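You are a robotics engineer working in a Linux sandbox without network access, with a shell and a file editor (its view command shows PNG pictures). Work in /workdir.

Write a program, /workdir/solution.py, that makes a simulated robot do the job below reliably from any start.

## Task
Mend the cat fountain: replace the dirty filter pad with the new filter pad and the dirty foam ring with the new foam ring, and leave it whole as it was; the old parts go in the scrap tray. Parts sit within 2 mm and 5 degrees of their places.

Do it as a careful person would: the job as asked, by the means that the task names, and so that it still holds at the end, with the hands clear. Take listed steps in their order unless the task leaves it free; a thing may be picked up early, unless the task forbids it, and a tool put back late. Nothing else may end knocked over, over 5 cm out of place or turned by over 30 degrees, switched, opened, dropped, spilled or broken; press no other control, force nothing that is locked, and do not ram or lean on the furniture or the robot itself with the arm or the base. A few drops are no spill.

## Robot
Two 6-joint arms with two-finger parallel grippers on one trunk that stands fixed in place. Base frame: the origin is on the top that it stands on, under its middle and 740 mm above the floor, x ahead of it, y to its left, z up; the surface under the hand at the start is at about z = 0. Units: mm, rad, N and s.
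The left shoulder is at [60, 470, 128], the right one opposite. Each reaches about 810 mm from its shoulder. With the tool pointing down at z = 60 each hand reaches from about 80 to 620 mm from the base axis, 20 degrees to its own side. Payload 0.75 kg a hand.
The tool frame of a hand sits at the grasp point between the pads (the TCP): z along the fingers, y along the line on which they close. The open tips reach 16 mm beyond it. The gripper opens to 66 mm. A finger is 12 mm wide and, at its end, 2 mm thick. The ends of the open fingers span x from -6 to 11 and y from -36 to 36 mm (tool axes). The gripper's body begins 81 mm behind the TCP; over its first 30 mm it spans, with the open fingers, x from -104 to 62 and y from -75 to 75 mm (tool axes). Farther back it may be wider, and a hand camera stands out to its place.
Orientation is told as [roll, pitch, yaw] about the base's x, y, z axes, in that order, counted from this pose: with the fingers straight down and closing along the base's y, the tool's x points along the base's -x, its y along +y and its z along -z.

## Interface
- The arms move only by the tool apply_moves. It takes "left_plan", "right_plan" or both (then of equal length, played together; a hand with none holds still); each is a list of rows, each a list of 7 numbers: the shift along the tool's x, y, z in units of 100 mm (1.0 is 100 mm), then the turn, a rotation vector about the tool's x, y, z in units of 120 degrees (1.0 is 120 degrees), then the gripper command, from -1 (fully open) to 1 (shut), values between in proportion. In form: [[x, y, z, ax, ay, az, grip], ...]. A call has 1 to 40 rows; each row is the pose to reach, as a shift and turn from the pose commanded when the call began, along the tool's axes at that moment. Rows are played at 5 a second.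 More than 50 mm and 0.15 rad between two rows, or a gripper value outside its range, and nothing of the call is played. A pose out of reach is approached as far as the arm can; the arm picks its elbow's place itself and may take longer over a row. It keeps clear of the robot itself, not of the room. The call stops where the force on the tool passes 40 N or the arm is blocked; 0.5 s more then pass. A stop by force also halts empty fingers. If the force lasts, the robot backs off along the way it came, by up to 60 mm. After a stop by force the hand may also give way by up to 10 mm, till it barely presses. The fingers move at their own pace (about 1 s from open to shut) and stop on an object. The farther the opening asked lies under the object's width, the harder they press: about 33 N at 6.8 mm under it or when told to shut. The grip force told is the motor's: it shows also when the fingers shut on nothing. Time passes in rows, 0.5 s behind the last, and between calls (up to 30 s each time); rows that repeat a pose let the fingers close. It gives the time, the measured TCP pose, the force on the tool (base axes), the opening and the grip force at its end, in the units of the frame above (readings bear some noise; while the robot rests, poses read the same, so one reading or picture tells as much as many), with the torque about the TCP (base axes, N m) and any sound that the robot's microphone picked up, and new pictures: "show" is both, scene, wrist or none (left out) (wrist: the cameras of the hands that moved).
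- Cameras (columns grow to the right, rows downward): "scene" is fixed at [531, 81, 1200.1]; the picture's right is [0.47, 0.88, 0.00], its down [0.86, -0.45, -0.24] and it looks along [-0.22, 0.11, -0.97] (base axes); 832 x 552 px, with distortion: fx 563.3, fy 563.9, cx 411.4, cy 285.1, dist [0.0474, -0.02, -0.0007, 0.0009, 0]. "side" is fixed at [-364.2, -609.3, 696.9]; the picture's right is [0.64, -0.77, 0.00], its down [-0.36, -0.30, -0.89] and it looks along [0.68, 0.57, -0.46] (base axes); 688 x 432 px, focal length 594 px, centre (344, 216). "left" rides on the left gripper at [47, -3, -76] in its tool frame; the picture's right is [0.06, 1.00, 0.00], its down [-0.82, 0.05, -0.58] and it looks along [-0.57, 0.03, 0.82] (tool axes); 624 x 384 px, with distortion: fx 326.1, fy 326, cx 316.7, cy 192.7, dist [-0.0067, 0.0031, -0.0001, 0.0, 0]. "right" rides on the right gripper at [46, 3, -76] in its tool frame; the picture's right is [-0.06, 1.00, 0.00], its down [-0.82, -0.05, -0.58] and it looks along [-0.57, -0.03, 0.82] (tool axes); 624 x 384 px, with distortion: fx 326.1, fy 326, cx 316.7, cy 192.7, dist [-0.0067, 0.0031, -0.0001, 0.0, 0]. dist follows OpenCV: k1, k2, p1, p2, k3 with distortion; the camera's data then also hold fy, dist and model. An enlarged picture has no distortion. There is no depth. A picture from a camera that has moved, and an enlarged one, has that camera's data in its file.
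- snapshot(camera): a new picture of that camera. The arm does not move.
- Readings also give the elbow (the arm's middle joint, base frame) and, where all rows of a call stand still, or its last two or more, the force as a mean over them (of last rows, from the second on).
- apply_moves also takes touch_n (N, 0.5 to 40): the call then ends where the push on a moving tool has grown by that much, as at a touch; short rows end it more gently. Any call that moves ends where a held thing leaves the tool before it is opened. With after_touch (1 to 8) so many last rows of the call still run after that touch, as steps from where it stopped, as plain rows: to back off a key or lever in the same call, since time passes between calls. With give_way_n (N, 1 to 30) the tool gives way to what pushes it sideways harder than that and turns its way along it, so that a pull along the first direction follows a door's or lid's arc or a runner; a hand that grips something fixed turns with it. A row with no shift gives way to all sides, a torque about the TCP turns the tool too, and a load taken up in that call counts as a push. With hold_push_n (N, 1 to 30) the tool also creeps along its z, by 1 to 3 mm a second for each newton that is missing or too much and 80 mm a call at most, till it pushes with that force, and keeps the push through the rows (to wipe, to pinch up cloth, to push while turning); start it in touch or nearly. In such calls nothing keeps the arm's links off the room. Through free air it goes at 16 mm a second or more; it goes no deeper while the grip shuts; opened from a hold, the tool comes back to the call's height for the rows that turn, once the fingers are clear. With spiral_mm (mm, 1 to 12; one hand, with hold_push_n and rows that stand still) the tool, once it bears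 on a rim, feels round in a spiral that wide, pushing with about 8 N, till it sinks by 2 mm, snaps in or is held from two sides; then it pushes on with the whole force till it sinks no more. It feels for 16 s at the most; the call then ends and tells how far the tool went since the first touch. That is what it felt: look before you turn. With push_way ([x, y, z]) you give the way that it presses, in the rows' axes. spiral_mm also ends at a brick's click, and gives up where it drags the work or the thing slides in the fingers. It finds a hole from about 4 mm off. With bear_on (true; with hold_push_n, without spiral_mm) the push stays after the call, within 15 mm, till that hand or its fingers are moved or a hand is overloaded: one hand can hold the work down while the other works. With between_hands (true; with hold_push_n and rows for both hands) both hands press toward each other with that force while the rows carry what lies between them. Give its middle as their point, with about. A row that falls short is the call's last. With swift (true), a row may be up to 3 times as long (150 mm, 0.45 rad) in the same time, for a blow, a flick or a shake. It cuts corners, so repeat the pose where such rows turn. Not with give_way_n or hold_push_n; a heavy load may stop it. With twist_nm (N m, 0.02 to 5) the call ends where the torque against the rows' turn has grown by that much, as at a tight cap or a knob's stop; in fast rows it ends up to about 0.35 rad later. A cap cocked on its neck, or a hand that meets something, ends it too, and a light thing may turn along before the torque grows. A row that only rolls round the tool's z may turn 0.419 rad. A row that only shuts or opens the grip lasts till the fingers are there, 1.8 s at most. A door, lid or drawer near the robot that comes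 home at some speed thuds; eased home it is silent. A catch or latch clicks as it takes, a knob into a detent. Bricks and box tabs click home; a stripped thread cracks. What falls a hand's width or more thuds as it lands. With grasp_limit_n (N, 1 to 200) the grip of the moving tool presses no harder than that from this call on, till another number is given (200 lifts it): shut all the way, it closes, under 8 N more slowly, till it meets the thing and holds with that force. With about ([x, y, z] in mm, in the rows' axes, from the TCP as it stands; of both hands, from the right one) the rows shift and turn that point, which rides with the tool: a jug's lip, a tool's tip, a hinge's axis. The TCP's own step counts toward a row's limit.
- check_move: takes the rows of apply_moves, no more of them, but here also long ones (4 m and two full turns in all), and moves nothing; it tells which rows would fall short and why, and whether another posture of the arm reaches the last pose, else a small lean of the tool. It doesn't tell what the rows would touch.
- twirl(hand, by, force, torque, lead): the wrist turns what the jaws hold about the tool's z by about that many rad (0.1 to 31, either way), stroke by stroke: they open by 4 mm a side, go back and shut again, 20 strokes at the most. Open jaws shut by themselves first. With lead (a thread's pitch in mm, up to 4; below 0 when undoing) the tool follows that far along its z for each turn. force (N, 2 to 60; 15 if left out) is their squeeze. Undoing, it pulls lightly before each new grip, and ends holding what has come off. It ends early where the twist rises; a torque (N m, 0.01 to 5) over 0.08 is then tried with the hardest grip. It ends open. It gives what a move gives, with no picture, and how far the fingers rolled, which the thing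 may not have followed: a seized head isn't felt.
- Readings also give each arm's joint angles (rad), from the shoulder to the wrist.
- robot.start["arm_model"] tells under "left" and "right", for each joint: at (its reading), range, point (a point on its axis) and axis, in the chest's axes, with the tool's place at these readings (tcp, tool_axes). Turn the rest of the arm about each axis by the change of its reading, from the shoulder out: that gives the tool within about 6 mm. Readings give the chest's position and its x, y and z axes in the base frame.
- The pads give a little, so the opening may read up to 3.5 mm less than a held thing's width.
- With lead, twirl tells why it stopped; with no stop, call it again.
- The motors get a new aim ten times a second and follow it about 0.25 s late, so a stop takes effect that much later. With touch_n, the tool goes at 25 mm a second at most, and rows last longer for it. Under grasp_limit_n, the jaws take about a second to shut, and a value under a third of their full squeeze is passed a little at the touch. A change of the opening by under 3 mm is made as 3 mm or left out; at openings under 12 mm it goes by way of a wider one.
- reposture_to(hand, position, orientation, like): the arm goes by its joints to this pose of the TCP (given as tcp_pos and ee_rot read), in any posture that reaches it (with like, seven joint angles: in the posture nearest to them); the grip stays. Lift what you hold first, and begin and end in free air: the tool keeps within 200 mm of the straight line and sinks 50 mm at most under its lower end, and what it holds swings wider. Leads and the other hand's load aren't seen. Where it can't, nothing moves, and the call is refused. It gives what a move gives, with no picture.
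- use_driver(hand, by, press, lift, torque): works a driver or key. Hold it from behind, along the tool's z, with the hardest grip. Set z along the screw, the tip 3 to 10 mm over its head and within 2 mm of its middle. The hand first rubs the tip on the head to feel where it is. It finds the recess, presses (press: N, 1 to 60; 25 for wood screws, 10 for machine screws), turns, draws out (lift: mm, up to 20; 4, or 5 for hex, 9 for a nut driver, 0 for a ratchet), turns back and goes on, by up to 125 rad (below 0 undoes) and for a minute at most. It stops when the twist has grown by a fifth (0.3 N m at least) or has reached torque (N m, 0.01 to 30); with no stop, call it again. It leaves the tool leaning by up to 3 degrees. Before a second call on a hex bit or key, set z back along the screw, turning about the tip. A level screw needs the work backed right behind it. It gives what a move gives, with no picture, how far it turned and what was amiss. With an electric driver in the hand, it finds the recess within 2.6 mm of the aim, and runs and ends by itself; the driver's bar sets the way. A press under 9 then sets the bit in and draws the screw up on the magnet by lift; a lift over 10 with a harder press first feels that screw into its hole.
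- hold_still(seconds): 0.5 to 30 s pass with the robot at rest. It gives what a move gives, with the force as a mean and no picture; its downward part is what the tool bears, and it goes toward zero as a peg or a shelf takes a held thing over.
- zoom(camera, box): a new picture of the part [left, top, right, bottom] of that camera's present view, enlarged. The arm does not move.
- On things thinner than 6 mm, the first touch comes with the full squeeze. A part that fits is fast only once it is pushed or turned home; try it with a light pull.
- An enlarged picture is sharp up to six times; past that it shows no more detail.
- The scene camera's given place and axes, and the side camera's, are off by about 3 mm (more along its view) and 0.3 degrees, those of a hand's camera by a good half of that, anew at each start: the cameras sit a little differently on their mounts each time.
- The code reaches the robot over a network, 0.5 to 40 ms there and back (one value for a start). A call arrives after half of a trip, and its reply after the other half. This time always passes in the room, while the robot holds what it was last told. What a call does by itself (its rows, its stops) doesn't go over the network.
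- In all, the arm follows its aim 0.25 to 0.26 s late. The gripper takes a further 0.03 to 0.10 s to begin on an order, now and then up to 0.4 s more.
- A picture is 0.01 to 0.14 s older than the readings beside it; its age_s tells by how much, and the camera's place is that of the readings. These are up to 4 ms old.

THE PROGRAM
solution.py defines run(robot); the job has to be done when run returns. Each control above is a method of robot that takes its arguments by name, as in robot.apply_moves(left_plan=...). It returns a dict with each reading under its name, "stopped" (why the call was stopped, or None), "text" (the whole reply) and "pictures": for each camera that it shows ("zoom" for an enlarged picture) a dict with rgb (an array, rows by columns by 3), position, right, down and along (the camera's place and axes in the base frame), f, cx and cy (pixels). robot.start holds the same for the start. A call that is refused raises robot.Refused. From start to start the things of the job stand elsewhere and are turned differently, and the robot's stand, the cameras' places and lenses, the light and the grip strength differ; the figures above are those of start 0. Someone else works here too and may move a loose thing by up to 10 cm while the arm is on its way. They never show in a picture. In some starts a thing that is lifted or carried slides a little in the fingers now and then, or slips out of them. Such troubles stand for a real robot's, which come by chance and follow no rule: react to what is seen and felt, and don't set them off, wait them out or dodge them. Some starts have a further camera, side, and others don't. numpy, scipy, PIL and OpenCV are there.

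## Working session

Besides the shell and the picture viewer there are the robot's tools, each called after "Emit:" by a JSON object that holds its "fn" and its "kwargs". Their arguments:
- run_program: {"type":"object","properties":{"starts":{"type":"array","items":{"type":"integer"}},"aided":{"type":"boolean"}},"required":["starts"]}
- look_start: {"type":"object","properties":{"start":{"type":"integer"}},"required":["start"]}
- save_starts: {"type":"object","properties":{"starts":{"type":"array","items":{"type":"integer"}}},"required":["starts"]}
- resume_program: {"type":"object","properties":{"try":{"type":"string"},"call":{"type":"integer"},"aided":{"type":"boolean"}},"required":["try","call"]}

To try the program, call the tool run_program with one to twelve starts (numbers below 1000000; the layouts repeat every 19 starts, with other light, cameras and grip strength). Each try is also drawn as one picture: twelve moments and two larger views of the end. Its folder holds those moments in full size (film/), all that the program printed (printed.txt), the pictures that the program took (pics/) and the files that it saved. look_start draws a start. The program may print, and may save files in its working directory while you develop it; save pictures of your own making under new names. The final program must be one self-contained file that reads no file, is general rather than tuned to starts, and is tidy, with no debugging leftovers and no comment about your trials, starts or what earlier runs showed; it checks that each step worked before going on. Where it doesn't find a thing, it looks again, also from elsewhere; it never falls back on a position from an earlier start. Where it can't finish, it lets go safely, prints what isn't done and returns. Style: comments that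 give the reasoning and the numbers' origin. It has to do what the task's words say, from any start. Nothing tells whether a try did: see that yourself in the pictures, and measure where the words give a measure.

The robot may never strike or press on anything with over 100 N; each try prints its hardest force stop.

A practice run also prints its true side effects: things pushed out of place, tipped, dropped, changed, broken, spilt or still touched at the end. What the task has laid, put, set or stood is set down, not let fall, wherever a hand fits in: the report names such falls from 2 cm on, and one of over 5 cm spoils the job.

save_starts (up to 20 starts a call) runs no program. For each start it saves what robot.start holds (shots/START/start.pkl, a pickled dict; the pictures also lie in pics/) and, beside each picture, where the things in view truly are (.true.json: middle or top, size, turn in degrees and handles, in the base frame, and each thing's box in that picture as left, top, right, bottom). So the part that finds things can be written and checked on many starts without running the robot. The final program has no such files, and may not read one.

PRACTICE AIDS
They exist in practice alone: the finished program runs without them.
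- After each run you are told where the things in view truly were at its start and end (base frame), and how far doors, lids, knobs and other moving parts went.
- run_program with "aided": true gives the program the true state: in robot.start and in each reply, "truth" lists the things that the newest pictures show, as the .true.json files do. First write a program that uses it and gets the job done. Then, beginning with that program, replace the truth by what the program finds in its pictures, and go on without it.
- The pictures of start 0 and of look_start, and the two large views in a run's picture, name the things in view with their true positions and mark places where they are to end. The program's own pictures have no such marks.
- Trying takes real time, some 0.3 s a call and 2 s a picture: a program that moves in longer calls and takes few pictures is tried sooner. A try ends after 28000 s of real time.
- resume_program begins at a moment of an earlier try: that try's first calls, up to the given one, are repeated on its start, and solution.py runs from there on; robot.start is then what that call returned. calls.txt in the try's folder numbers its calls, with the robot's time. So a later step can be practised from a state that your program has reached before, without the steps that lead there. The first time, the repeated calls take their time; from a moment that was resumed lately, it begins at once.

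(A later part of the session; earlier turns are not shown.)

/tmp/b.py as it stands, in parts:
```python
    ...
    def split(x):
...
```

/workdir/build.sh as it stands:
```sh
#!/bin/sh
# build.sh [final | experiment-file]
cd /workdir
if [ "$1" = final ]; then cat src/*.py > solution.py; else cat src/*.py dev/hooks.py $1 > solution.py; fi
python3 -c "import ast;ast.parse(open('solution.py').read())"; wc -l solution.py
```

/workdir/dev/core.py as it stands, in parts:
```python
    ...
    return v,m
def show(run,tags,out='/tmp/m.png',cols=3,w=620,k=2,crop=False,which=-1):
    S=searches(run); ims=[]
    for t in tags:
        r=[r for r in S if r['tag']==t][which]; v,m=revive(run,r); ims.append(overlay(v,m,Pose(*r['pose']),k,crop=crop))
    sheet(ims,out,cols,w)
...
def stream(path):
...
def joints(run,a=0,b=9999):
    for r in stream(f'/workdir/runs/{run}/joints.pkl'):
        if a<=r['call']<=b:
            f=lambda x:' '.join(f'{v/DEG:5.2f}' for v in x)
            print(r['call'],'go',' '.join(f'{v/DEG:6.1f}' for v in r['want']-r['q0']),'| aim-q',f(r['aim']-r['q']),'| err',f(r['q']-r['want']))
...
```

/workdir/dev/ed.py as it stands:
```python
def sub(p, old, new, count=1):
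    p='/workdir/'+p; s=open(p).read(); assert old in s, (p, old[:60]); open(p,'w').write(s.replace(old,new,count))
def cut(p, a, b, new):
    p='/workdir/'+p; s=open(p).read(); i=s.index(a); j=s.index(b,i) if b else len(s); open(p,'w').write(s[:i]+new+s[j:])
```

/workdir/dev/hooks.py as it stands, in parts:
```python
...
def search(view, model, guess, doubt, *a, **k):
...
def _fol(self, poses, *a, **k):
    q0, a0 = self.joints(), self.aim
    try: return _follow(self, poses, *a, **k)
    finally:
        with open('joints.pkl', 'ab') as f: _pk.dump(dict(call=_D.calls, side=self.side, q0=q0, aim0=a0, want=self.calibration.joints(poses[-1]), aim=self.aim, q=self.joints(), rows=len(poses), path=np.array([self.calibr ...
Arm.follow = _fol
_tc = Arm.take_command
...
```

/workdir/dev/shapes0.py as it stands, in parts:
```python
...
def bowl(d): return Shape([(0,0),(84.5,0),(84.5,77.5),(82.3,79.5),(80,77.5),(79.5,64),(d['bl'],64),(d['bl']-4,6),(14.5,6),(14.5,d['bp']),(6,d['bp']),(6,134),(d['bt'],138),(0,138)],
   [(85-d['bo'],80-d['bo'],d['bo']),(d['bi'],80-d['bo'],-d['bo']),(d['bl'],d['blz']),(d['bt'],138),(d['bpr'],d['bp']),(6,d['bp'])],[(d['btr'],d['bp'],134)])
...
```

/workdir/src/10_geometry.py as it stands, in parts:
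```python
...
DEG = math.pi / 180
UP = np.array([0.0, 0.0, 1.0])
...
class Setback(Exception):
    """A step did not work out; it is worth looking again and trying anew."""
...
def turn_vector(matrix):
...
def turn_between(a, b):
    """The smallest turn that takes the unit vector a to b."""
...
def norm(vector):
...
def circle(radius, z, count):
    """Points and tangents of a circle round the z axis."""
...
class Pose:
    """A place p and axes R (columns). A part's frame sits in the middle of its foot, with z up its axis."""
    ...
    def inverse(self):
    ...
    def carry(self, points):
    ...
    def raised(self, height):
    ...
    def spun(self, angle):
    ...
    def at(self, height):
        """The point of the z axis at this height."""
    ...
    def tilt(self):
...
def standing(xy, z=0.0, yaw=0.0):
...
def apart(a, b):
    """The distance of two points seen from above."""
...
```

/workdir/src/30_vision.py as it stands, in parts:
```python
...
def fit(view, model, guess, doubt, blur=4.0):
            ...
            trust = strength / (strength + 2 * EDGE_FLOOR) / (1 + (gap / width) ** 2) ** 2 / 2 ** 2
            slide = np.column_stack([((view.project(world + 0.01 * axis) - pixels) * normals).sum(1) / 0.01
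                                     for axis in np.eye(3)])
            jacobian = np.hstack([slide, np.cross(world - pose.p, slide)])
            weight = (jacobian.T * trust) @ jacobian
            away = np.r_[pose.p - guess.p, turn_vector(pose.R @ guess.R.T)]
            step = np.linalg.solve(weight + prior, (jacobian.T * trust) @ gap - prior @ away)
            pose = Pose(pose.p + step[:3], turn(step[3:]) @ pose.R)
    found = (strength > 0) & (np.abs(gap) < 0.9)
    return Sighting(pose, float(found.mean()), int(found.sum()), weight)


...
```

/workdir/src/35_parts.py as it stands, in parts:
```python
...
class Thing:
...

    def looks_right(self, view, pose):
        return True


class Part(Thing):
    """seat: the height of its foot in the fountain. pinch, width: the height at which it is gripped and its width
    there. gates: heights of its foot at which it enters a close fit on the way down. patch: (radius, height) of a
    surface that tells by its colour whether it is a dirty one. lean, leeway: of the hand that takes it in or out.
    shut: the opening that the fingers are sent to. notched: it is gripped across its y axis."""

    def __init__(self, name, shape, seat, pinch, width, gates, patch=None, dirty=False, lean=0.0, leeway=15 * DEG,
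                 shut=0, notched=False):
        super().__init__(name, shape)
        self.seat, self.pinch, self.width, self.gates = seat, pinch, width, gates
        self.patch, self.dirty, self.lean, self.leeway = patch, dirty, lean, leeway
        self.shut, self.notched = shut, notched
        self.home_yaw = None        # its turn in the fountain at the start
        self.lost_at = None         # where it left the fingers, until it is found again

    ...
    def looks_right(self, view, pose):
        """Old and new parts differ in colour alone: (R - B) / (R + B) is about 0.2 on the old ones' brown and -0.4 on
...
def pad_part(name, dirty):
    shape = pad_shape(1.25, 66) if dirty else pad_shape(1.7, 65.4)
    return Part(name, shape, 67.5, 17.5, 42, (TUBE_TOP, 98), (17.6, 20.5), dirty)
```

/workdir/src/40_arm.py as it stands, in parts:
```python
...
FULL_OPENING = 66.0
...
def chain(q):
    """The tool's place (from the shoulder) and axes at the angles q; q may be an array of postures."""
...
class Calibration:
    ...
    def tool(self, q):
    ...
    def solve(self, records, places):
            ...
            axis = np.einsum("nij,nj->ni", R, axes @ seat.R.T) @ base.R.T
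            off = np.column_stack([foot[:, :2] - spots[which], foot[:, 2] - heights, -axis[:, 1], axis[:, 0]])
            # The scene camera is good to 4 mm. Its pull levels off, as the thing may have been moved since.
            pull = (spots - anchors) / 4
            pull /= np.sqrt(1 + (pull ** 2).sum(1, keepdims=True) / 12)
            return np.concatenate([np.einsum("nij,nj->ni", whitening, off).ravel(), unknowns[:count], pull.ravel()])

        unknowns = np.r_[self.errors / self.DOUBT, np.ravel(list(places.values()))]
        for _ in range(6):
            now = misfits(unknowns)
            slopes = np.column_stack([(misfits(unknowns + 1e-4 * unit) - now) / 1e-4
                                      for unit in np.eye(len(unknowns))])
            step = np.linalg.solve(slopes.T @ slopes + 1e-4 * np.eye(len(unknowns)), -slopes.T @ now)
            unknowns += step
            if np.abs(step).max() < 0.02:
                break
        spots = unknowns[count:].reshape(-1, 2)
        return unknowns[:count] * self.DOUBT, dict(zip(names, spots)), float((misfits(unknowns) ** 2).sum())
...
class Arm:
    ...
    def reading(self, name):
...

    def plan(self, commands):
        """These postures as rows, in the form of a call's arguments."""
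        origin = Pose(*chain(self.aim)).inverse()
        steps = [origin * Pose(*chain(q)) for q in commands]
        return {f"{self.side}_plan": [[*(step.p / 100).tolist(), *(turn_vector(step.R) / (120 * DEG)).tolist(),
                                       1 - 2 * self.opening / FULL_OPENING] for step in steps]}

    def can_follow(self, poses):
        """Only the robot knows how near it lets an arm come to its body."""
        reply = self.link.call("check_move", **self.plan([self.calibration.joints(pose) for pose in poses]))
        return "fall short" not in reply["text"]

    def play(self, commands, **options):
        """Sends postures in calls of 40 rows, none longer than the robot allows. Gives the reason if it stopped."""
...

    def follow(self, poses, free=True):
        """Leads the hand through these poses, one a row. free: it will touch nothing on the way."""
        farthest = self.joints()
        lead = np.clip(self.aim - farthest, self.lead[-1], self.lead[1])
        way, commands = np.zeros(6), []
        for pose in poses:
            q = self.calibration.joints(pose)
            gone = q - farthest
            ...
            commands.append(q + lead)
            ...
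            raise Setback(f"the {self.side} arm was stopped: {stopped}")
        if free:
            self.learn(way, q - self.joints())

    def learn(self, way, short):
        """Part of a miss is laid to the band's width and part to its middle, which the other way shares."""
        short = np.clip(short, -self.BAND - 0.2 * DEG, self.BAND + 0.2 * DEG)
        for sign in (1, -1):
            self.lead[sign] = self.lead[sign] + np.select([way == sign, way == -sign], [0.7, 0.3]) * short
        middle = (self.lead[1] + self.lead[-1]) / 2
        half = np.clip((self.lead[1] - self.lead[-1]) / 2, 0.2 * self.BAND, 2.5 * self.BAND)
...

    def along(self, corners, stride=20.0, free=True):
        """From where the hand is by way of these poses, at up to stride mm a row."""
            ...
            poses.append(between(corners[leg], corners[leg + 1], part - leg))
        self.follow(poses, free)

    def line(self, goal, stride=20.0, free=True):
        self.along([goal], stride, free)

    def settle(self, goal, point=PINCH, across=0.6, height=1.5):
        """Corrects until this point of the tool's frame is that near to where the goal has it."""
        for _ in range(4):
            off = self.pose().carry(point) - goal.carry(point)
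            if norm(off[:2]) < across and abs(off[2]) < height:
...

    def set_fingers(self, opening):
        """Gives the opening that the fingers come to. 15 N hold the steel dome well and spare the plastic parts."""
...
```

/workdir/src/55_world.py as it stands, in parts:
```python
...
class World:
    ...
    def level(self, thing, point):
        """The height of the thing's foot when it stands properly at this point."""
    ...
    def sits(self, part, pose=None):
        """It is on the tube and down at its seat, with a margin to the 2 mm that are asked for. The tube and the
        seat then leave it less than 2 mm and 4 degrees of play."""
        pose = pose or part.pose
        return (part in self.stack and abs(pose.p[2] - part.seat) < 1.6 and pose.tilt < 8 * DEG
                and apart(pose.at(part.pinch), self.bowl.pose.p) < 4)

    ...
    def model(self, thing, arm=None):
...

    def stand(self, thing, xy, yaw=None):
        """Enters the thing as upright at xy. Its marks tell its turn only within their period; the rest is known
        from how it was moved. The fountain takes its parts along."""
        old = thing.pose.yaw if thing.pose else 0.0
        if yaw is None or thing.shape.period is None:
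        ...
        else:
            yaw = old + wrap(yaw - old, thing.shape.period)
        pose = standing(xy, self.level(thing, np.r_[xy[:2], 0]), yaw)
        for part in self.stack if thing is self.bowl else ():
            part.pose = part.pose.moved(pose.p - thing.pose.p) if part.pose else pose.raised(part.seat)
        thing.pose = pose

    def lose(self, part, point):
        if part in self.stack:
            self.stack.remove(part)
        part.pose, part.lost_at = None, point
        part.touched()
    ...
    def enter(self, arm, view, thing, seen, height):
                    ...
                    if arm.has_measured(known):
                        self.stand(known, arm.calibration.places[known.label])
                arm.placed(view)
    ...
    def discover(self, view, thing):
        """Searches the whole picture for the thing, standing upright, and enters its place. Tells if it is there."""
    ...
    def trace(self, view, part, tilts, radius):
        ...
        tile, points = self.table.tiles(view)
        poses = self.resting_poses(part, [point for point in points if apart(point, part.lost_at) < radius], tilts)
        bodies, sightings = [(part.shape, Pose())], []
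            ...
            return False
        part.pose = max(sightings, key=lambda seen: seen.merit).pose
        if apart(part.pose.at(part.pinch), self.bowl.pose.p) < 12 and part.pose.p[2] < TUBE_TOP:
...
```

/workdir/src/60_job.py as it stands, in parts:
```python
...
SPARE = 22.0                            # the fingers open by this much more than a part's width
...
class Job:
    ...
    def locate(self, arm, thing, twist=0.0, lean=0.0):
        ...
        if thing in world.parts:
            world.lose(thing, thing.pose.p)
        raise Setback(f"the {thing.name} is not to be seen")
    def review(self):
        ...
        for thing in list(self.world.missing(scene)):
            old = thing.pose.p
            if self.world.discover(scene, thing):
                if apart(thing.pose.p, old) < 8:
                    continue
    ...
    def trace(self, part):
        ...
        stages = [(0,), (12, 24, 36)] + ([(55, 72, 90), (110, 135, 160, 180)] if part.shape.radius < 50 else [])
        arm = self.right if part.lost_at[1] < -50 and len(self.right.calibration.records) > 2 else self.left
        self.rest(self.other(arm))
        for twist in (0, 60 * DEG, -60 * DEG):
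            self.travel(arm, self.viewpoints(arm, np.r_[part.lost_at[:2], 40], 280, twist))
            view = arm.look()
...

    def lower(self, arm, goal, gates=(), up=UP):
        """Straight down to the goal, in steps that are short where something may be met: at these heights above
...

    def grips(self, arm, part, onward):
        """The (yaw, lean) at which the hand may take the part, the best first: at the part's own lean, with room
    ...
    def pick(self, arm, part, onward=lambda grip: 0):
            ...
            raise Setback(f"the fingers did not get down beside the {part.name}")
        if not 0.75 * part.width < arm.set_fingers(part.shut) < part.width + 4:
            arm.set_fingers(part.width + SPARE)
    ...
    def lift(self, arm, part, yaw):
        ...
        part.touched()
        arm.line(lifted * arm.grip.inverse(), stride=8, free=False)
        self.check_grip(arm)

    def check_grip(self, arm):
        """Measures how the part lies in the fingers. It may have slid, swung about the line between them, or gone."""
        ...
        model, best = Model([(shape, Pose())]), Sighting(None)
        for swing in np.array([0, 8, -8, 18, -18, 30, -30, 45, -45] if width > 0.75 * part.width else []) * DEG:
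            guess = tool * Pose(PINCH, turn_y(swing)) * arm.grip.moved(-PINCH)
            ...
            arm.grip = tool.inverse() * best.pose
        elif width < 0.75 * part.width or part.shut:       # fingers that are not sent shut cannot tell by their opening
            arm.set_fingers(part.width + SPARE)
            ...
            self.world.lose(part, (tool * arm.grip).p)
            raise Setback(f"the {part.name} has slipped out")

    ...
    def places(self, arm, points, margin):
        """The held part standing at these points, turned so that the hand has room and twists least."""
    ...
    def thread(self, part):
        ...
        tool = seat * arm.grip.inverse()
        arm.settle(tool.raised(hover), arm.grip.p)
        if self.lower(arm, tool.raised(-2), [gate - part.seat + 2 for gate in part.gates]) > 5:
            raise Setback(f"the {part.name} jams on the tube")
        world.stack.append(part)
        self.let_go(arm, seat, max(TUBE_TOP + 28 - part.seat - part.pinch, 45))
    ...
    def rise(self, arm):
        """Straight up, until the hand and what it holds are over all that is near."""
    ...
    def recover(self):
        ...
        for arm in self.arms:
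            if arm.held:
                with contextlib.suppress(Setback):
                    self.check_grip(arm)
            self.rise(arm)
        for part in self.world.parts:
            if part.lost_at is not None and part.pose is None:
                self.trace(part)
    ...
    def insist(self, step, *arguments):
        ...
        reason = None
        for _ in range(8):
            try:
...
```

```bash
cd /workdir && cat > /tmp/j.py <<'EOF'
exec(open('/workdir/dev/core.py').read())
import matplotlib; matplotlib.use('Agg'); import matplotlib.pyplot as plt
fig,ax=plt.subplots(6,3,figsize=(19,12))
for c,run in enumerate(['024_start10','024_start12','024_start13']):
    R=[r for r in stream(f'runs/{run}/joints.pkl') if r['side']=='left']
    for j in range(6):
        for r in R:
            P=np.vstack([r['q0'],r['path']])[:,j]; d=P[-1]-P
            far=np.nonzero(np.abs(d)>0.3*DEG)[0]
            moved=abs(r['q'][j]-r['q0'][j])
            way=np.sign(d[far[-1]]) if len(far) else 0
            ax[j,c].plot(r['call'],(r['aim'][j]-r['q'][j])/DEG,'o' if r['rows']>12 else '.',color={1:'r',-1:'b',0:'0.7'}[way],ms=4,mfc='none' if r['held'] else None)
        ax[j,c].grid()
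plt.tight_layout(); plt.savefig('/tmp/m.png',dpi=90)
EOF
python3 /tmp/j.py
```

```text
Traceback (most recent call last):
  File "/tmp/j.py", line 2, in <module>
    import matplotlib; matplotlib.use('Agg'); import matplotlib.pyplot as plt
    ^^^^^^^^^^^^^^^^^
ModuleNotFoundError: No module named 'matplotlib'
```

View /tmp/m.png

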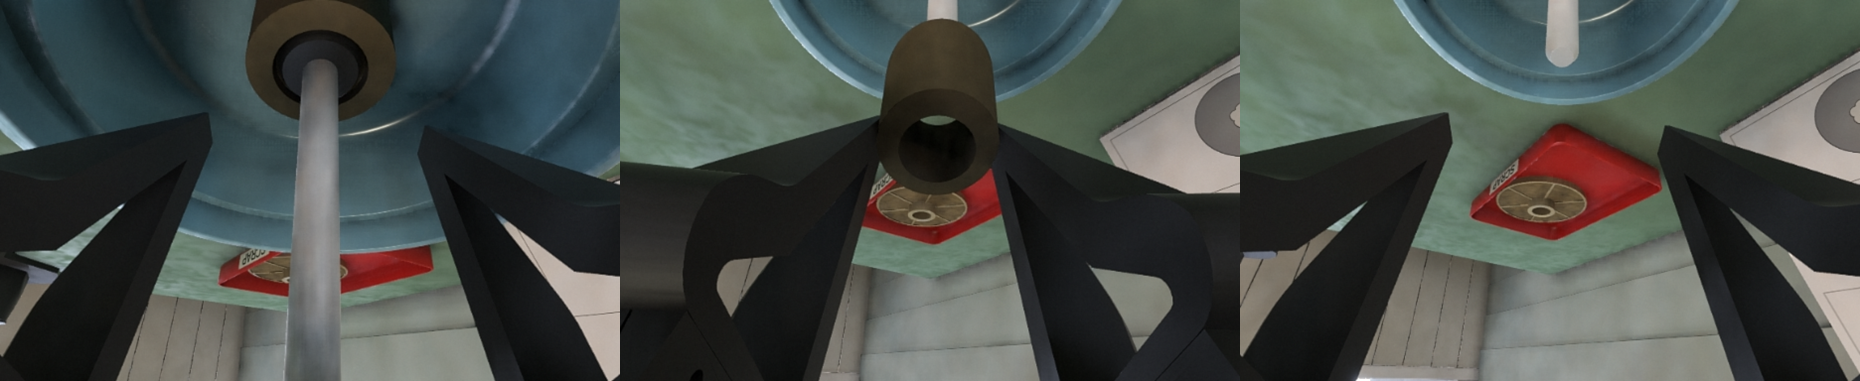

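```bash
cd /workdir && cat > /tmp/j.py <<'EOF'
exec(open('/workdir/dev/core.py').read())
img=np.full((6*190,1860,3),255,np.uint8)
for c,run in enumerate(sys.argv[1:]):
    R=[r for r in stream(f'runs/{run}/joints.pkl') if r['side']=='left']
    for j in range(6):
        k=(90,40,60,90,90,90)[j]; y0=j*190+95-(30 if j==1 else 0)
        for g in (-2,-1.5,-1,-.5,0,.5,1):
            if abs(g*k)<95+(30 if j==1 else 0): cv2.line(img,(c*620,int(y0-g*k)),(c*620+610,int(y0-g*k)),(0,0,0) if g==0 else (215,215,215),1)
        for r in R:
            P=np.vstack([r['q0'],r['path']])[:,j]; d=P[-1]-P
            far=np.nonzero(np.abs(d)>0.3*DEG)[0]
            way=np.sign(d[far[-1]]) if len(far) else 0
            col={1:(0,0,255),-1:(255,0,0),0:(150,150,150)}[way]
            cv2.circle(img,(int(c*620+r['call']*0.9),int(y0-(r['aim'][j]-r['q'][j])/DEG*k)),3 if r['rows']>12 else 2,col,1 if r['held'] else -1)
cv2.imwrite('/tmp/m.png',img)
EOF
python3 /tmp/j.py 024_start10 024_start12 024_start13
```

```text
(no output)
```

View /tmp/m.png

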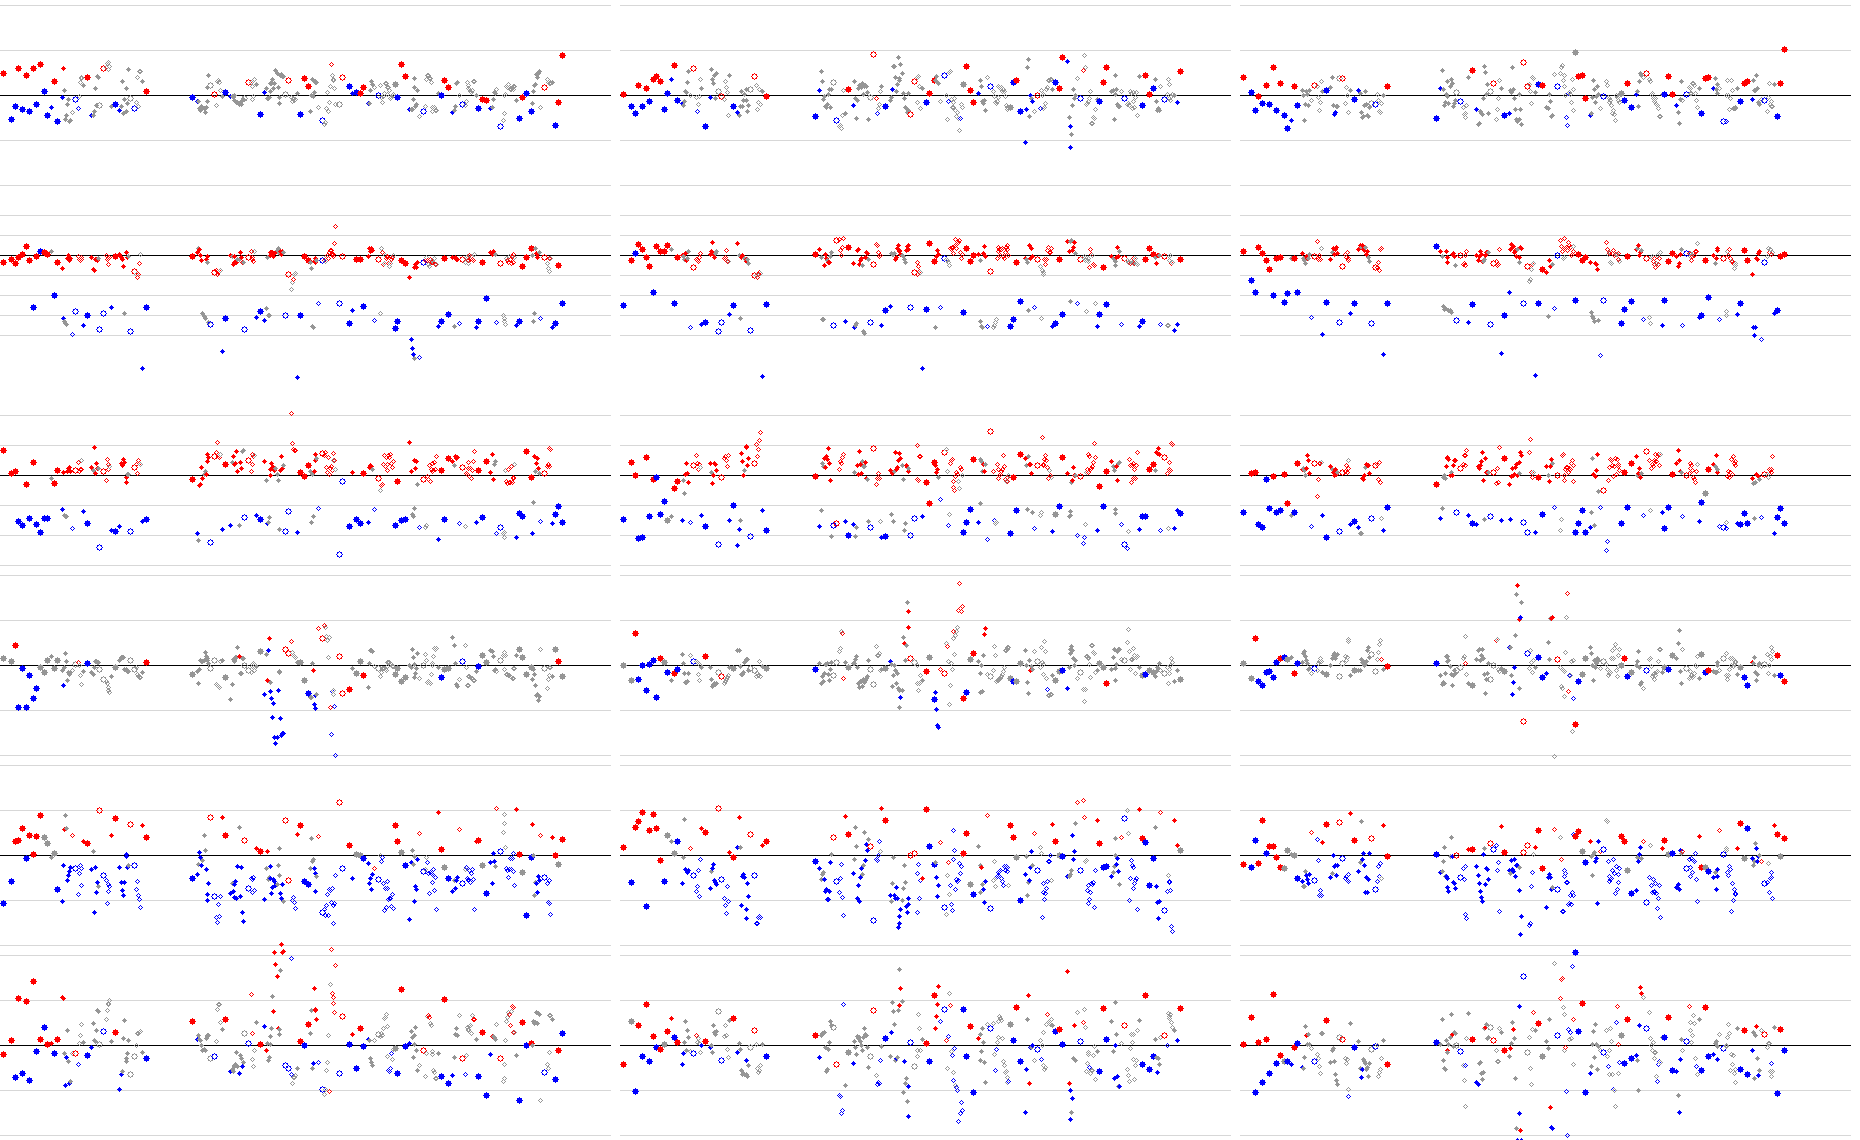

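```bash
cd /workdir && cat > /tmp/j2.py <<'EOF'
exec(open('/workdir/dev/core.py').read())
D=[];C=[];lagged={k:[] for k in (1,2,3,4,6)}
for run in ['024_start10','024_start11','024_start12','024_start13']:
    R=[r for r in stream(f'runs/{run}/joints.pkl') if r['side']=='left']
    seq=[]
    def flush():
        for k in lagged:
            for i in range(1,len(seq)-k-1): lagged[k].append(seq[i+k]-seq[i])
    for r in R:
        down=(r['a'] and r['a'][0] is False) and chain(r['want'])[0][2]<chain(r['q0'])[0][2]
        if down:
            a,b=Pose(*chain(r['aim'])),Pose(*chain(r['q']))
            seq.append(np.r_[(r['aim']-r['q'])/DEG, a.p-b.p, turn_vector(a.R@b.R.T)/DEG])
        else: flush(); seq=[]
for k,v in lagged.items(): print(k,len(v),1.48*np.median(np.abs(np.array(v)),0))
EOF
python3 /tmp/j2.py
```

```text
1 339 [0.08 0.12 0.14 0.06 0.15 0.13 0.44 0.53 0.66 0.09 0.06 0.12]
2 236 [0.1  0.13 0.16 0.09 0.14 0.2  0.54 0.6  0.72 0.11 0.09 0.19]
3 170 [0.13 0.14 0.18 0.14 0.18 0.28 0.58 0.51 0.62 0.13 0.11 0.22]
4 135 [0.14 0.15 0.2  0.18 0.18 0.28 0.51 0.57 0.58 0.15 0.12 0.18]
6 78 [0.17 0.14 0.19 0.21 0.21 0.5  0.65 0.61 0.82 0.13 0.15 0.24]
```

```bash
cd /workdir && cat > dev/centre.py <<'EOF'
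import re,sys,glob,numpy as np
np.set_printoptions(precision=1,suppress=True,floatmode='fixed',sign=' ')
for d in sorted(glob.glob(f'/workdir/runs/{sys.argv[1]}*')):
    out=[];place=None
    for l in open(d+'/log.txt'):
        m=re.search(r'add True.*place\[([^\]]+)\]',l)
        if m: place=np.array(m.group(1).split(),float)
        m=re.search(r'GAUGE.*\] <\[([^\]]+)\] tilt([0-9.]+)',l)
        if m:
            p=np.array(m.group(1).split(),float); out.append(f'{p[2]:.0f}:{p[:2]-place}')
    print(d.split('/')[-1],*out)
EOF
python3 dev/centre.py 018; python3 dev/centre.py 024; dev/lg 018_start6 $(grep "thread new filter" runs/018_start6/log.txt | awk '{print $1, $1+20}') "search|add |SYNC" | cut -c1-150
```

```text
018_start2 17:[ 1.0  0.3] 11:[ 1.1  0.0] 64:[ 0.6  0.8] 67:[ 1.9  0.6] 74:[ 0.0 -0.1] 122:[-0.0  0.6]
018_start3 17:[-0.8  0.3] 12:[-0.2 -0.1] 64:[ 0.6  0.2] 68:[-1.6 -0.7] 74:[ 0.0  0.0] 122:[-0.1  0.5]
018_start4 16:[-0.7  0.1] 11:[ 1.2  0.1] 64:[ 1.0  0.4] 67:[ 1.8 -0.2] 74:[ 0.0  0.0] 122:[-0.4  0.2]
018_start6 17:[-1.1 -0.1] 12:[ 0.9  0.4] 64:[ 1.0 -0.1] 67:[ 1.8 -0.7] 74:[-0.0 -0.0] 122:[-0.2 -0.2]
018_start7 16:[ 0.6  0.5] 11:[-0.6 -0.7] 64:[ 1.1  0.0] 68:[ 0.4 -0.3] 74:[-0.0 -0.0] 122:[-0.6  0.3]
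018_start9 17:[-1.4  0.4] 11:[-0.8 -0.4] 64:[ 0.6 -0.1] 67:[ 0.3  0.2] 74:[-0.0 -0.0] 122:[-0.1  1.0]
024_start10 16:[-0.8 -0.5] 11:[-0.3  0.1] 64:[-0.1 -0.4] 68:[-1.7 -0.6] 74:[ 0.0 -0.0] 122:[-0.3 -0.5]
024_start11 16:[-0.9  0.1] 11:[ 0.2 -0.7] 64:[-0.1 -0.0] 67:[ 0.2 -0.3] 74:[ 0.0  0.0] 122:[-0.0  0.2]
024_start12 17:[-0.7  0.3] 11:[ 0.3 -0.2] 64:[ 0.2  0.4] 68:[ 1.3 -1.5] 74:[-0.0 -0.1] 122:[-1.5  0.6]
024_start13 17:[ 0.2  0.5] 12:[ 0.6 -0.9] 64:[-0.0  1.0] 67:[ 0.3  0.1] 74:[-0.0 -0.0] 122:[-0.1 -0.6]
473 = grip pinch[-0.21 0.05 -1.85] axis[0.32 -0.07 -57.29] true[402. 569. 33.] foot22.0 tilt0 yaw24.0
473 thread new filter pad
475 along <H[230.53 257.24 173.64] lean0.3 yaw-51> off[0.9 0.4 -0.19] [0.58 -0.4 0.13] F[1.1 -0.1 4.1] w40.5
475 review
476 check_grip left
477 = grip pinch[-0.16 0.03 -1.95] axis[0.27 -0.01 -57.3] true[229. 254. 159.] foot148.0 tilt1 yaw-44.0
478 along <H[230.57 257.22 173.54] lean0.3 yaw-51> off[0.35 0.22 0.29] [0.16 -0.53 0.05] F[5.1 -7.2 2.7] w40.5
479 along <H[230.57 257.22 173.54] lean0.3 yaw-51> off[0.34 0.13 -0.32] [0.22 -0.33 0.05] F[-5.4 5.8 -4.3] w40.5
479 lower left <H[230.57 257.22 89.04] lean0.3 yaw-51> (72.50,32.50)
480 along <H[230.57 257.22 163.54] lean0.3 yaw-51> off[0.78 -0.31 0.34] [0.26 0.09 0.01] F[1.4 -0.5 4.2] w40.5
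481 along <H[230.57 257.22 159.54] lean0.3 yaw-51> off[0.76 -0.5 1.13] [0.06 0.09 -0.25] F[5.6 -5.1 2.7] w40.5
482 along <H[230.57 257.22 155.54] lean0.3 yaw-51> off[0.14 -0.18 0.93] [-0.14 -0.07 0.12] F[6.2 -6.6 2.3] w40.5
483 along <H[230.57 257.22 140.54] lean0.3 yaw-51> off[0.36 -0.83 0.12] [-0.07 0.02 0.21] F[0.2 -0.4 4.6] w40.5
484 along <H[230.57 257.22 125.54] lean0.3 yaw-51> off[0.9 -0.01 0.66] [0.18 -0.25 -0.39] F[1.4 -1.3 4.9] w40.5
485 along <H[230.57 257.22 121.54] lean0.3 yaw-51> off[1.18 0.1 0.46] [0.29 -0.16 0.4] F[0.7 -0.7 4.4] w40.5
486 along <H[230.57 257.22 117.54] lean0.3 yaw-51> off[1.51 0.35 -0.68] [0.14 0.26 -0.15] F[-1.6 1.3 0.4] w40.5
487 along <H[230.57 257.22 102.54] lean0.3 yaw-51> off[1.84 0.55 0.24] [0.36 -0.03 -0.11] F[1.6 -0.7 4.1] w40.5
488 along <H[230.57 257.22 91.04] lean0.3 yaw-51> off[1.43 -0.05 0.42] [0.13 -0.04 0.28] F[2.1 -1.3 6.4] w40.5
489 along <H[230.57 257.22 89.04] lean0.3 yaw-51> off[1.72 -0.77 1.81] [-0.09 -0.21 -0.02] F[2.3 -2.6 13.2] w40.5
489 = 0.00
489 let_go left <[229.11 259.09 67.5] tilt0.0 yaw-44.2> 81.00
490 set_fingers (64.0,) -> 64.3 gf0.1
491 along <H[232.09 256.35 171.85] lean0.1 yaw-51> off[0.58 0.63 -0.27] [0.09 0.09 -0.05] F[0.6 0.1 -6.9] w64.3
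491 inspect new filter pad
491 locate left new filter pad 0.96
493 along <H[183.05 258.48 203.19] lean0.0 yaw4> off[-1.9 -1.2 1.2] [-0.28 -0.08 -0.32] F[-0.3 0.4 -5.8] w64.3
```

```bash
cd /workdir && cat > /tmp/e6.py <<'EOF'
exec(open('/workdir/dev/ed.py').read())
W='src/55_world.py'; J='src/60_job.py'; V='src/30_vision.py'; A='src/40_arm.py'; P='src/35_parts.py'
cut(A,'    def plan(self','    def can_follow','''    def plan(self, commands):
        """These postures as rows, in the form of a call's arguments."""
        origin, rows, last = Pose(*chain(self.aim)).inverse(), [], np.zeros(3)
        for q in commands:
            step = origin * Pose(*chain(q))
            vector = turn_vector(step.R)
            if norm(vector - last) > math.pi:       # past half a turn: go on the same way round
                vector -= 2 * math.pi * vector / norm(vector)
            rows.append(np.r_[step.p / 100, vector / (120 * DEG), 1 - 2 * self.opening / FULL_OPENING].tolist())
            last = vector
        return {f"{self.side}_plan": rows}

''')
sub(A,'''    def follow(self, poses, free=True):
        """Leads the hand through these poses, one a row. free: it will touch nothing on the way."""''','''    def follow(self, poses, trust):
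        """Leads the hand through these poses, one a row. trust: the part of a miss that is laid to friction."""''')
sub(A,'''        if free:
            self.learn(way, q - self.joints())

    def learn(self, way, short):
        """Part of a miss is laid to the band's width and part to its middle, which the other way shares."""
        short = np.clip(short, -self.BAND - 0.2 * DEG, self.BAND + 0.2 * DEG)
        for sign in (1, -1):
            self.lead[sign] = self.lead[sign] + np.select([way == sign, way == -sign], [0.7, 0.3]) * short
''','''        self.learn(way, trust * np.clip(q - self.joints(), -self.BAND - 0.2 * DEG, self.BAND + 0.2 * DEG))

    def learn(self, way, short):
        """Part of a miss is laid to the band's width and part to its middle, which the other way shares."""
        for sign in (1, -1):
            self.lead[sign] = self.lead[sign] + np.select([way == sign, way == -sign], [1, 0.4]) * short
''')
sub(A,'def along(self, corners, stride=20.0, free=True):','def along(self, corners, stride=20.0, trust=0.6):')
sub(A,'self.follow(poses, free)','self.follow(poses, trust)')
sub(A,'''    def line(self, goal, stride=20.0, free=True):
        self.along([goal], stride, free)''','''    def line(self, goal, stride=20.0, trust=0.6):
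        self.along([goal], stride, trust)''')
sub(A,'''        for _ in range(4):
            off = self''','''        for _ in range(6):
            off = self''')
sub(V,'''    found = (strength > 0) & (np.abs(gap) < 0.9)
''','''    if not model.period:        # nothing shows a round body's turn
        pose = Pose(pose.p, turn_between(guess.R[:, 2], pose.R[:, 2]) @ guess.R)
    found = (strength > 0) & (np.abs(gap) < 0.9)
''')
# parts
sub(P,'''    shut: the opening that the fingers are sent to. notched: it is gripped across its y axis."""''','''    shut: the opening that the fingers are sent to. empty: if they come closer than that, they hold at most what
    runs through the part. notched: it is gripped across its y axis."""''')
sub(P,'shut=0, notched=False):','shut=0, empty=15, notched=False):')
sub(P,'self.shut, self.notched = shut, notched','self.shut, self.empty, self.notched = shut, empty, notched')
sub(P,'(17.6, 20.5), dirty)','(17.6, 20.5), dirty, empty=33)')
sub(P,'# where it left the fingers, until','# its last known pose, until')
# world
sub(W,"apart(pose.at(part.pinch), self.bowl.pose.p) < 4)","apart(pose.at(part.pinch), self.bowl.pose.p) < (3 if self.dome in self.stack else 2))")
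sub(W,'''        """It is on the tube and down at its seat, with a margin to the 2 mm that are asked for. The tube and the
        seat then leave it less than 2 mm and 4 degrees of play."""''','''        """It is within the 2 mm that are asked for; tube and seat then hold it upright within 4 degrees. Under the
        dome, the tube's own place is known only to 1 mm."""''')
sub(W,'''    def lose(self, part, point):''','''    def lose(self, part, last_pose):''')
sub(W,'part.pose, part.lost_at = None, point','part.pose, part.lost_at = None, last_pose')
sub(W,'apart(point, part.lost_at) < radius]','apart(point, part.lost_at.p) < radius]')
cut(W,'''        old = thing.pose.yaw if thing.pose else 0.0''','''        for part in self.stack if thing is self.bowl''','''        pose = standing(xy, self.level(thing, np.r_[xy[:2], 0]), yaw)
        if thing.pose:
            pose = thing.turned_like(pose, thing.pose)
''')
sub(W,'''    def stand(self, thing, xy, yaw=None):
        """Enters the thing as upright at xy. Its marks tell its turn only within their period; the rest is known
        from how it was moved. The fountain takes its parts along."""''','''    def stand(self, thing, xy, yaw):
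        """Enters the thing as upright at xy. The fountain takes its parts along."""''')
sub(W,'self.stand(known, arm.calibration.places[known.label])','self.stand(known, arm.calibration.places[known.label], known.pose.yaw)')
sub(W,'part.pose = max(sightings, key=lambda seen: seen.merit).pose','part.pose = part.turned_like(max(sightings, key=lambda seen: seen.merit).pose, part.lost_at)')
sub(P,'''    def looks_right(self, view, pose):
        return True
''','''    def looks_right(self, view, pose):
        return True

    def turned_like(self, pose, earlier):
        """Its marks tell its turn only within their period; the rest is known from how it was moved."""
        change, period = earlier.yaw - pose.yaw, self.shape.period
        return pose.spun(period * round(change / period) if period else change)
''')
# job
sub(J,'world.lose(thing, thing.pose.p)','world.lose(thing, thing.pose)')
sub(J,'''            old = thing.pose.p
            if self.world.discover(scene, thing):
                if apart(thing.pose.p, old) < 8:''','''            old = thing.pose
            if self.world.discover(scene, thing):
                if apart(thing.pose.p, old.p) < 8:''')
sub(J,'part.lost_at[1] < -50','part.lost_at.p[1] < -50')
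sub(J,'np.r_[part.lost_at[:2], 40]','np.r_[part.lost_at.p[:2], 40]')
cut(J,'    def lower(self','    def grips(self','''    def lower(self, arm, goal, up=UP):
        """Straight down to the goal, in steps that are short at first and at the end, where something may be met.
        Gives the height at which the hand was held up, or 0."""
        top = height = max((arm.pose().p - goal.p) @ up, 1)
        pushes = []
        while height > 0:
            height = max(height - np.clip(min((top - height) / 2, height - 2), 4, 15), 0)
            arm.line(goal.moved(height * up), stride=6, trust=0.3 if height > 3 else 0)
            lag, push = (arm.pose().p - goal.p) @ up - height, arm.reading("force") @ up
            # Friction alone leaves the hand up to 3 mm high; a thing in the way adds 1.3 to 3 N for each mm.
            if lag > 6 or (lag > 3.5 and push > np.median(pushes or [5]) + 5):
                return height + lag
            pushes.append(push)
        return 0.0

''')
sub(J,'if not 0.75 * part.width < arm.set_fingers','if not part.empty < arm.set_fingers')
sub(J,'stride=8, free=False)\n        self.check_grip','stride=8, trust=0)\n        self.check_grip')
sub(J,'stride=8, free=False)','stride=8, trust=0)')
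sub(J,'if width > 0.75 * part.width else','if width > part.empty else')
cut(J,'        elif width < 0.75 * part.width or','            raise Setback(f"the {part.name} has slipped','''        elif arm.set_fingers(0) < part.empty:       # only fingers that have shut on nothing may be opened in the air
            arm.set_fingers(part.width + SPARE)
            arm.held = None
            self.world.lose(part, tool * arm.grip)
''')
cut(J,'        arm.settle(tool.raised(hover), arm.grip.p)','        world.stack.append(part)','''        # The hand drifts by a millimetre or two as it goes down: it is set right before each close fit, and at the end.
        for gate in part.gates:
            if self.lower(arm, tool.raised(gate + 5 - part.seat)):
                raise Setback(f"the {part.name} jams on the tube")
            arm.settle(tool.raised(gate + 5 - part.seat), arm.grip.p)
        self.lower(arm, tool.raised(-2))
        self.check_grip(arm)
        foot = arm.pose().carry(arm.grip.p)
        if foot[2] > part.seat + 4:
            raise Setback(f"the {part.name} jams above its seat")
        if apart(foot, seat.p) < 4:
            arm.settle(arm.pose().moved((seat.p - foot) * [1, 1, 0]), arm.grip.p)
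''')
sub(J,'''            if arm.held:
                with contextlib.suppress(Setback):
                    self.check_grip(arm)
            self.rise(arm)
''','''            # Fingers that have lost their part may have shut on the tube, and a jammed part may stay behind.
            for step in (self.check_grip, self.rise, self.check_grip):
                if arm.held or step == self.rise:
                    with contextlib.suppress(Setback):
                        step(arm)
''')
sub('dev/hooks.py',"a=a, k=k), f)\nArm.follow","a=a, k=k), f)\nArm.follow")
EOF
python3 /tmp/e6.py; grep -n "free=\|up=up\|self.stand(\|world.stand(" src/*.py | cut -c1-170; ./build.sh
```

```text
src/55_world.py:134:                        self.stand(known, arm.calibration.places[known.label], known.pose.yaw)
src/55_world.py:159:            self.stand(thing, thing.pose.p, seen.pose.yaw)
src/55_world.py:183:            self.stand(part, pose.at(part.pinch), pose.yaw)
src/55_world.py:240:                self.stand(thing, seen.pose.p, seen.pose.yaw)
src/60_job.py:212:            if height < hover and self.lower(arm, part.grasp(*grip).moved(height * up), up=up):
src/60_job.py:217:        if self.lower(arm, part.grasp(*grip), up=up) > 4:
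1981 solution.py
```

```bash
cd /workdir && cat > /tmp/e7.py <<'EOF'
exec(open('/workdir/dev/ed.py').read())
J='src/60_job.py'
cut(J,'            # Fingers that have lost their part may','        for part in self.world.parts:\n            if part.lost_at','''            if arm.held:
                self.check_grip(arm)        # fingers that have lost their part may have shut on the tube
            self.rise(arm)
            if arm.held:
                self.check_grip(arm)        # a part that was jammed may have stayed behind
''')
sub(J,'for _ in range(8):','for _ in range(10):')
sub(J,', up=up)',', up)',2) if False else None
s=open('/workdir/'+J).read().replace(', up=up)',', up)'); open('/workdir/'+J,'w').write(s)
EOF
python3 /tmp/e7.py; ./build.sh
```

```text
1981 solution.py
```

Emit:
{"fn": "run_program", "kwargs": {"starts": [14,15,16,17,18,12], "aided": true}}

```text
start 14: the program ran to its end; ended at 1055 s after 800 calls; force stops 0; side effects: none; picture: runs/025_start14/film.png
truly, at the start (base frame, mm): cat fountain bowl middle [185.0, 95.0, 69.0], turned -90.0 degrees; foam ring middle [213.0, 261.0, 13.0], turned -168.0 degrees; filter pad middle [283.0, 533.0, 11.0], turned 51.0 degrees; steel dome middle [185.0, 95.0, 98.0], turned -90.0 degrees; flower spout middle [185.0, 95.0, 139.0], turned -90.0 degrees; scrap tray top [390.0, -120.0, 4.0], turned -90.0 degrees; leaflet middle [540.0, 243.0, 133.0], turned -91.0 degrees
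truly, at the end (base frame, mm): cat fountain bowl middle [185.0, 95.0, 69.0], turned -90.0 degrees; foam ring middle [185.0, 95.0, 30.0], turned 176.0 degrees; filter pad middle [185.0, 95.0, 78.0], turned -31.0 degrees; steel dome middle [184.0, 95.0, 98.0], turned -94.0 degrees; flower spout middle [184.0, 95.0, 139.0], turned -90.0 degrees; dirty filter pad middle [390.0, -161.0, 15.0], turned -126.0 degrees; dirty foam ring middle [391.0, -50.0, 17.0], turned -76.0 degrees; scrap tray top [390.0, -120.0, 4.0], turned -90.0 degrees
The fountain is mended.
calls 800 time 1054 cpu 57

start 15: the program ran to its end; ended at 1126 s after 862 calls; force stops 0; side effects: none; picture: runs/025_start15/film.png
truly, at the start (base frame, mm): cat fountain bowl middle [204.0, 108.0, 69.0], turned -132.0 degrees; foam ring middle [283.0, 321.0, 13.0], turned 37.0 degrees; filter pad middle [266.0, 460.0, 11.0], turned -15.0 degrees; steel dome middle [204.0, 108.0, 98.0], turned -132.0 degrees; flower spout middle [204.0, 108.0, 139.0], turned -132.0 degrees; scrap tray top [440.0, -120.0, 4.0], turned -90.0 degrees; leaflet middle [568.0, 251.0, 133.0], turned -89.0 degrees
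truly, at the end (base frame, mm): cat fountain bowl middle [204.0, 108.0, 69.0], turned -132.0 degrees; foam ring middle [203.0, 108.0, 30.0], turned -8.0 degrees; filter pad middle [204.0, 107.0, 78.0], turned -72.0 degrees; steel dome middle [204.0, 108.0, 98.0], turned -135.0 degrees; flower spout middle [204.0, 108.0, 139.0], turned -132.0 degrees; dirty filter pad middle [439.0, -161.0, 15.0], turned 177.0 degrees; dirty foam ring middle [440.0, -49.0, 17.0], turned -118.0 degrees; scrap tray top [440.0, -120.0, 4.0], turned -90.0 degrees
The fountain is mended.
calls 862 time 1125 cpu 57

start 16: the program ran to its end; ended at 1109 s after 822 calls; force stops 0; side effects: none; picture: runs/025_start16/film.png
truly, at the start (base frame, mm): cat fountain bowl middle [185.0, 147.0, 69.0], turned -128.0 degrees; foam ring middle [340.0, 348.0, 13.0], turned 113.0 degrees; filter pad middle [401.0, 580.0, 11.0], turned 166.0 degrees; steel dome middle [185.0, 147.0, 98.0], turned -128.0 degrees; flower spout middle [185.0, 147.0, 139.0], turned -128.0 degrees; scrap tray top [440.0, -120.0, 4.0], turned -90.0 degrees; leaflet middle [604.0, 230.0, 133.0], turned -90.0 degrees
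truly, at the end (base frame, mm): cat fountain bowl middle [185.0, 147.0, 69.0], turned -128.0 degrees; foam ring middle [185.0, 147.0, 30.0], turned 40.0 degrees; filter pad middle [185.0, 147.0, 78.0], turned 53.0 degrees; steel dome middle [185.0, 147.0, 98.0], turned -129.0 degrees; flower spout middle [185.0, 146.0, 139.0], turned -128.0 degrees; dirty filter pad middle [439.0, -163.0, 15.0], turned -175.0 degrees; dirty foam ring middle [439.0, -47.0, 17.0], turned -112.0 degrees; scrap tray top [440.0, -120.0, 4.0], turned -90.0 degrees
The fountain is mended.
calls 822 time 1108 cpu 52

start 17: the program ran to its end; ended at 1083 s after 808 calls; force stops 0; side effects: none; picture: runs/025_start17/film.png
truly, at the start (base frame, mm): cat fountain bowl middle [273.0, 128.0, 69.0], turned -93.0 degrees; foam ring middle [364.0, 323.0, 13.0], turned 156.0 degrees; filter pad middle [301.0, 555.0, 11.0], turned 76.0 degrees; steel dome middle [273.0, 128.0, 98.0], turned -93.0 degrees; flower spout middle [273.0, 128.0, 139.0], turned -93.0 degrees; scrap tray top [440.0, -120.0, 4.0], turned -90.0 degrees; leaflet middle [604.0, 230.0, 133.0], turned -90.0 degrees
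truly, at the end (base frame, mm): cat fountain bowl middle [274.0, 127.0, 69.0], turned -93.0 degrees; foam ring middle [274.0, 127.0, 30.0], turned 110.0 degrees; filter pad middle [274.0, 128.0, 78.0], turned 28.0 degrees; steel dome middle [273.0, 127.0, 98.0], turned -91.0 degrees; flower spout middle [273.0, 128.0, 139.0], turned -93.0 degrees; dirty filter pad middle [443.0, -163.0, 15.0], turned -152.0 degrees; dirty foam ring middle [439.0, -49.0, 17.0], turned -88.0 degrees; scrap tray top [440.0, -120.0, 4.0], turned -90.0 degrees
The fountain is mended.
calls 808 time 1083 cpu 47

start 18: the program ran to its end; ended at 1365 s after 1063 calls; force stops 0; side effects: none; picture: runs/025_start18/film.png
truly, at the start (base frame, mm): cat fountain bowl middle [212.0, 194.0, 69.0], turned -102.0 degrees; foam ring middle [362.0, 80.0, 13.0], turned -180.0 degrees; filter pad middle [294.0, 459.0, 11.0], turned 114.0 degrees; steel dome middle [212.0, 194.0, 98.0], turned -102.0 degrees; flower spout middle [212.0, 194.0, 139.0], turned -102.0 degrees; scrap tray top [440.0, -120.0, 4.0], turned -90.0 degrees; leaflet middle [597.0, 246.0, 133.0], turned -89.0 degrees
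truly, at the end (base frame, mm): cat fountain bowl middle [212.0, 194.0, 69.0], turned -102.0 degrees; foam ring middle [212.0, 195.0, 30.0], turned -101.0 degrees; pump cage middle [240.0, 638.0, 25.0], turned 7.0 degrees; filter holder middle [446.0, 578.0, 17.0], turned -24.0 degrees; filter pad middle [294.0, 459.0, 11.0], turned 114.0 degrees; steel dome middle [13.0, 192.0, 24.0], turned -142.0 degrees; flower spout middle [362.0, 229.0, 17.0], turned -38.0 degrees; dirty filter pad middle [439.0, -160.0, 15.0], turned -155.0 degrees; dirty foam ring middle [441.0, -51.0, 17.0], turned -96.0 degrees; scrap tray top [440.0, -120.0, 4.0], turned -90.0 degrees
Cannot finish: the fountain has been moved.
Not done: the pump cage is not in the fountain; the filter holder is not in the fountain; the new filter pad is not in the fountain; the steel dome is not in the fountain; the flower spout is not in the fountain.
calls 1063 time 1365 cpu 110

start 12: the program ran to its end; ended at 1000 s after 766 calls; force stops 0; side effects: none; picture: runs/025_start12/film.png
truly, at the start (base frame, mm): cat fountain bowl middle [111.0, 142.0, 69.0], turned -90.0 degrees; foam ring middle [296.0, 122.0, 13.0], turned 169.0 degrees; filter pad middle [225.0, 388.0, 11.0], turned -109.0 degrees; steel dome middle [111.0, 142.0, 98.0], turned -90.0 degrees; flower spout middle [111.0, 142.0, 139.0], turned -90.0 degrees; scrap tray top [340.0, -120.0, 4.0], turned -90.0 degrees; leaflet middle [486.0, 259.0, 133.0], turned -91.0 degrees
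truly, at the end (base frame, mm): cat fountain bowl middle [111.0, 142.0, 69.0], turned -90.0 degrees; foam ring middle [111.0, 141.0, 30.0], turned -165.0 degrees; filter pad middle [111.0, 141.0, 78.0], turned -149.0 degrees; steel dome middle [110.0, 142.0, 98.0], turned -91.0 degrees; flower spout middle [110.0, 143.0, 139.0], turned -89.0 degrees; dirty filter pad middle [340.0, -160.0, 15.0], turned -128.0 degrees; dirty foam ring middle [340.0, -50.0, 17.0], turned -70.0 degrees; scrap tray top [340.0, -120.0, 4.0], turned -90.0 degrees
The fountain is mended.
calls 766 time 1000 cpu 40
```

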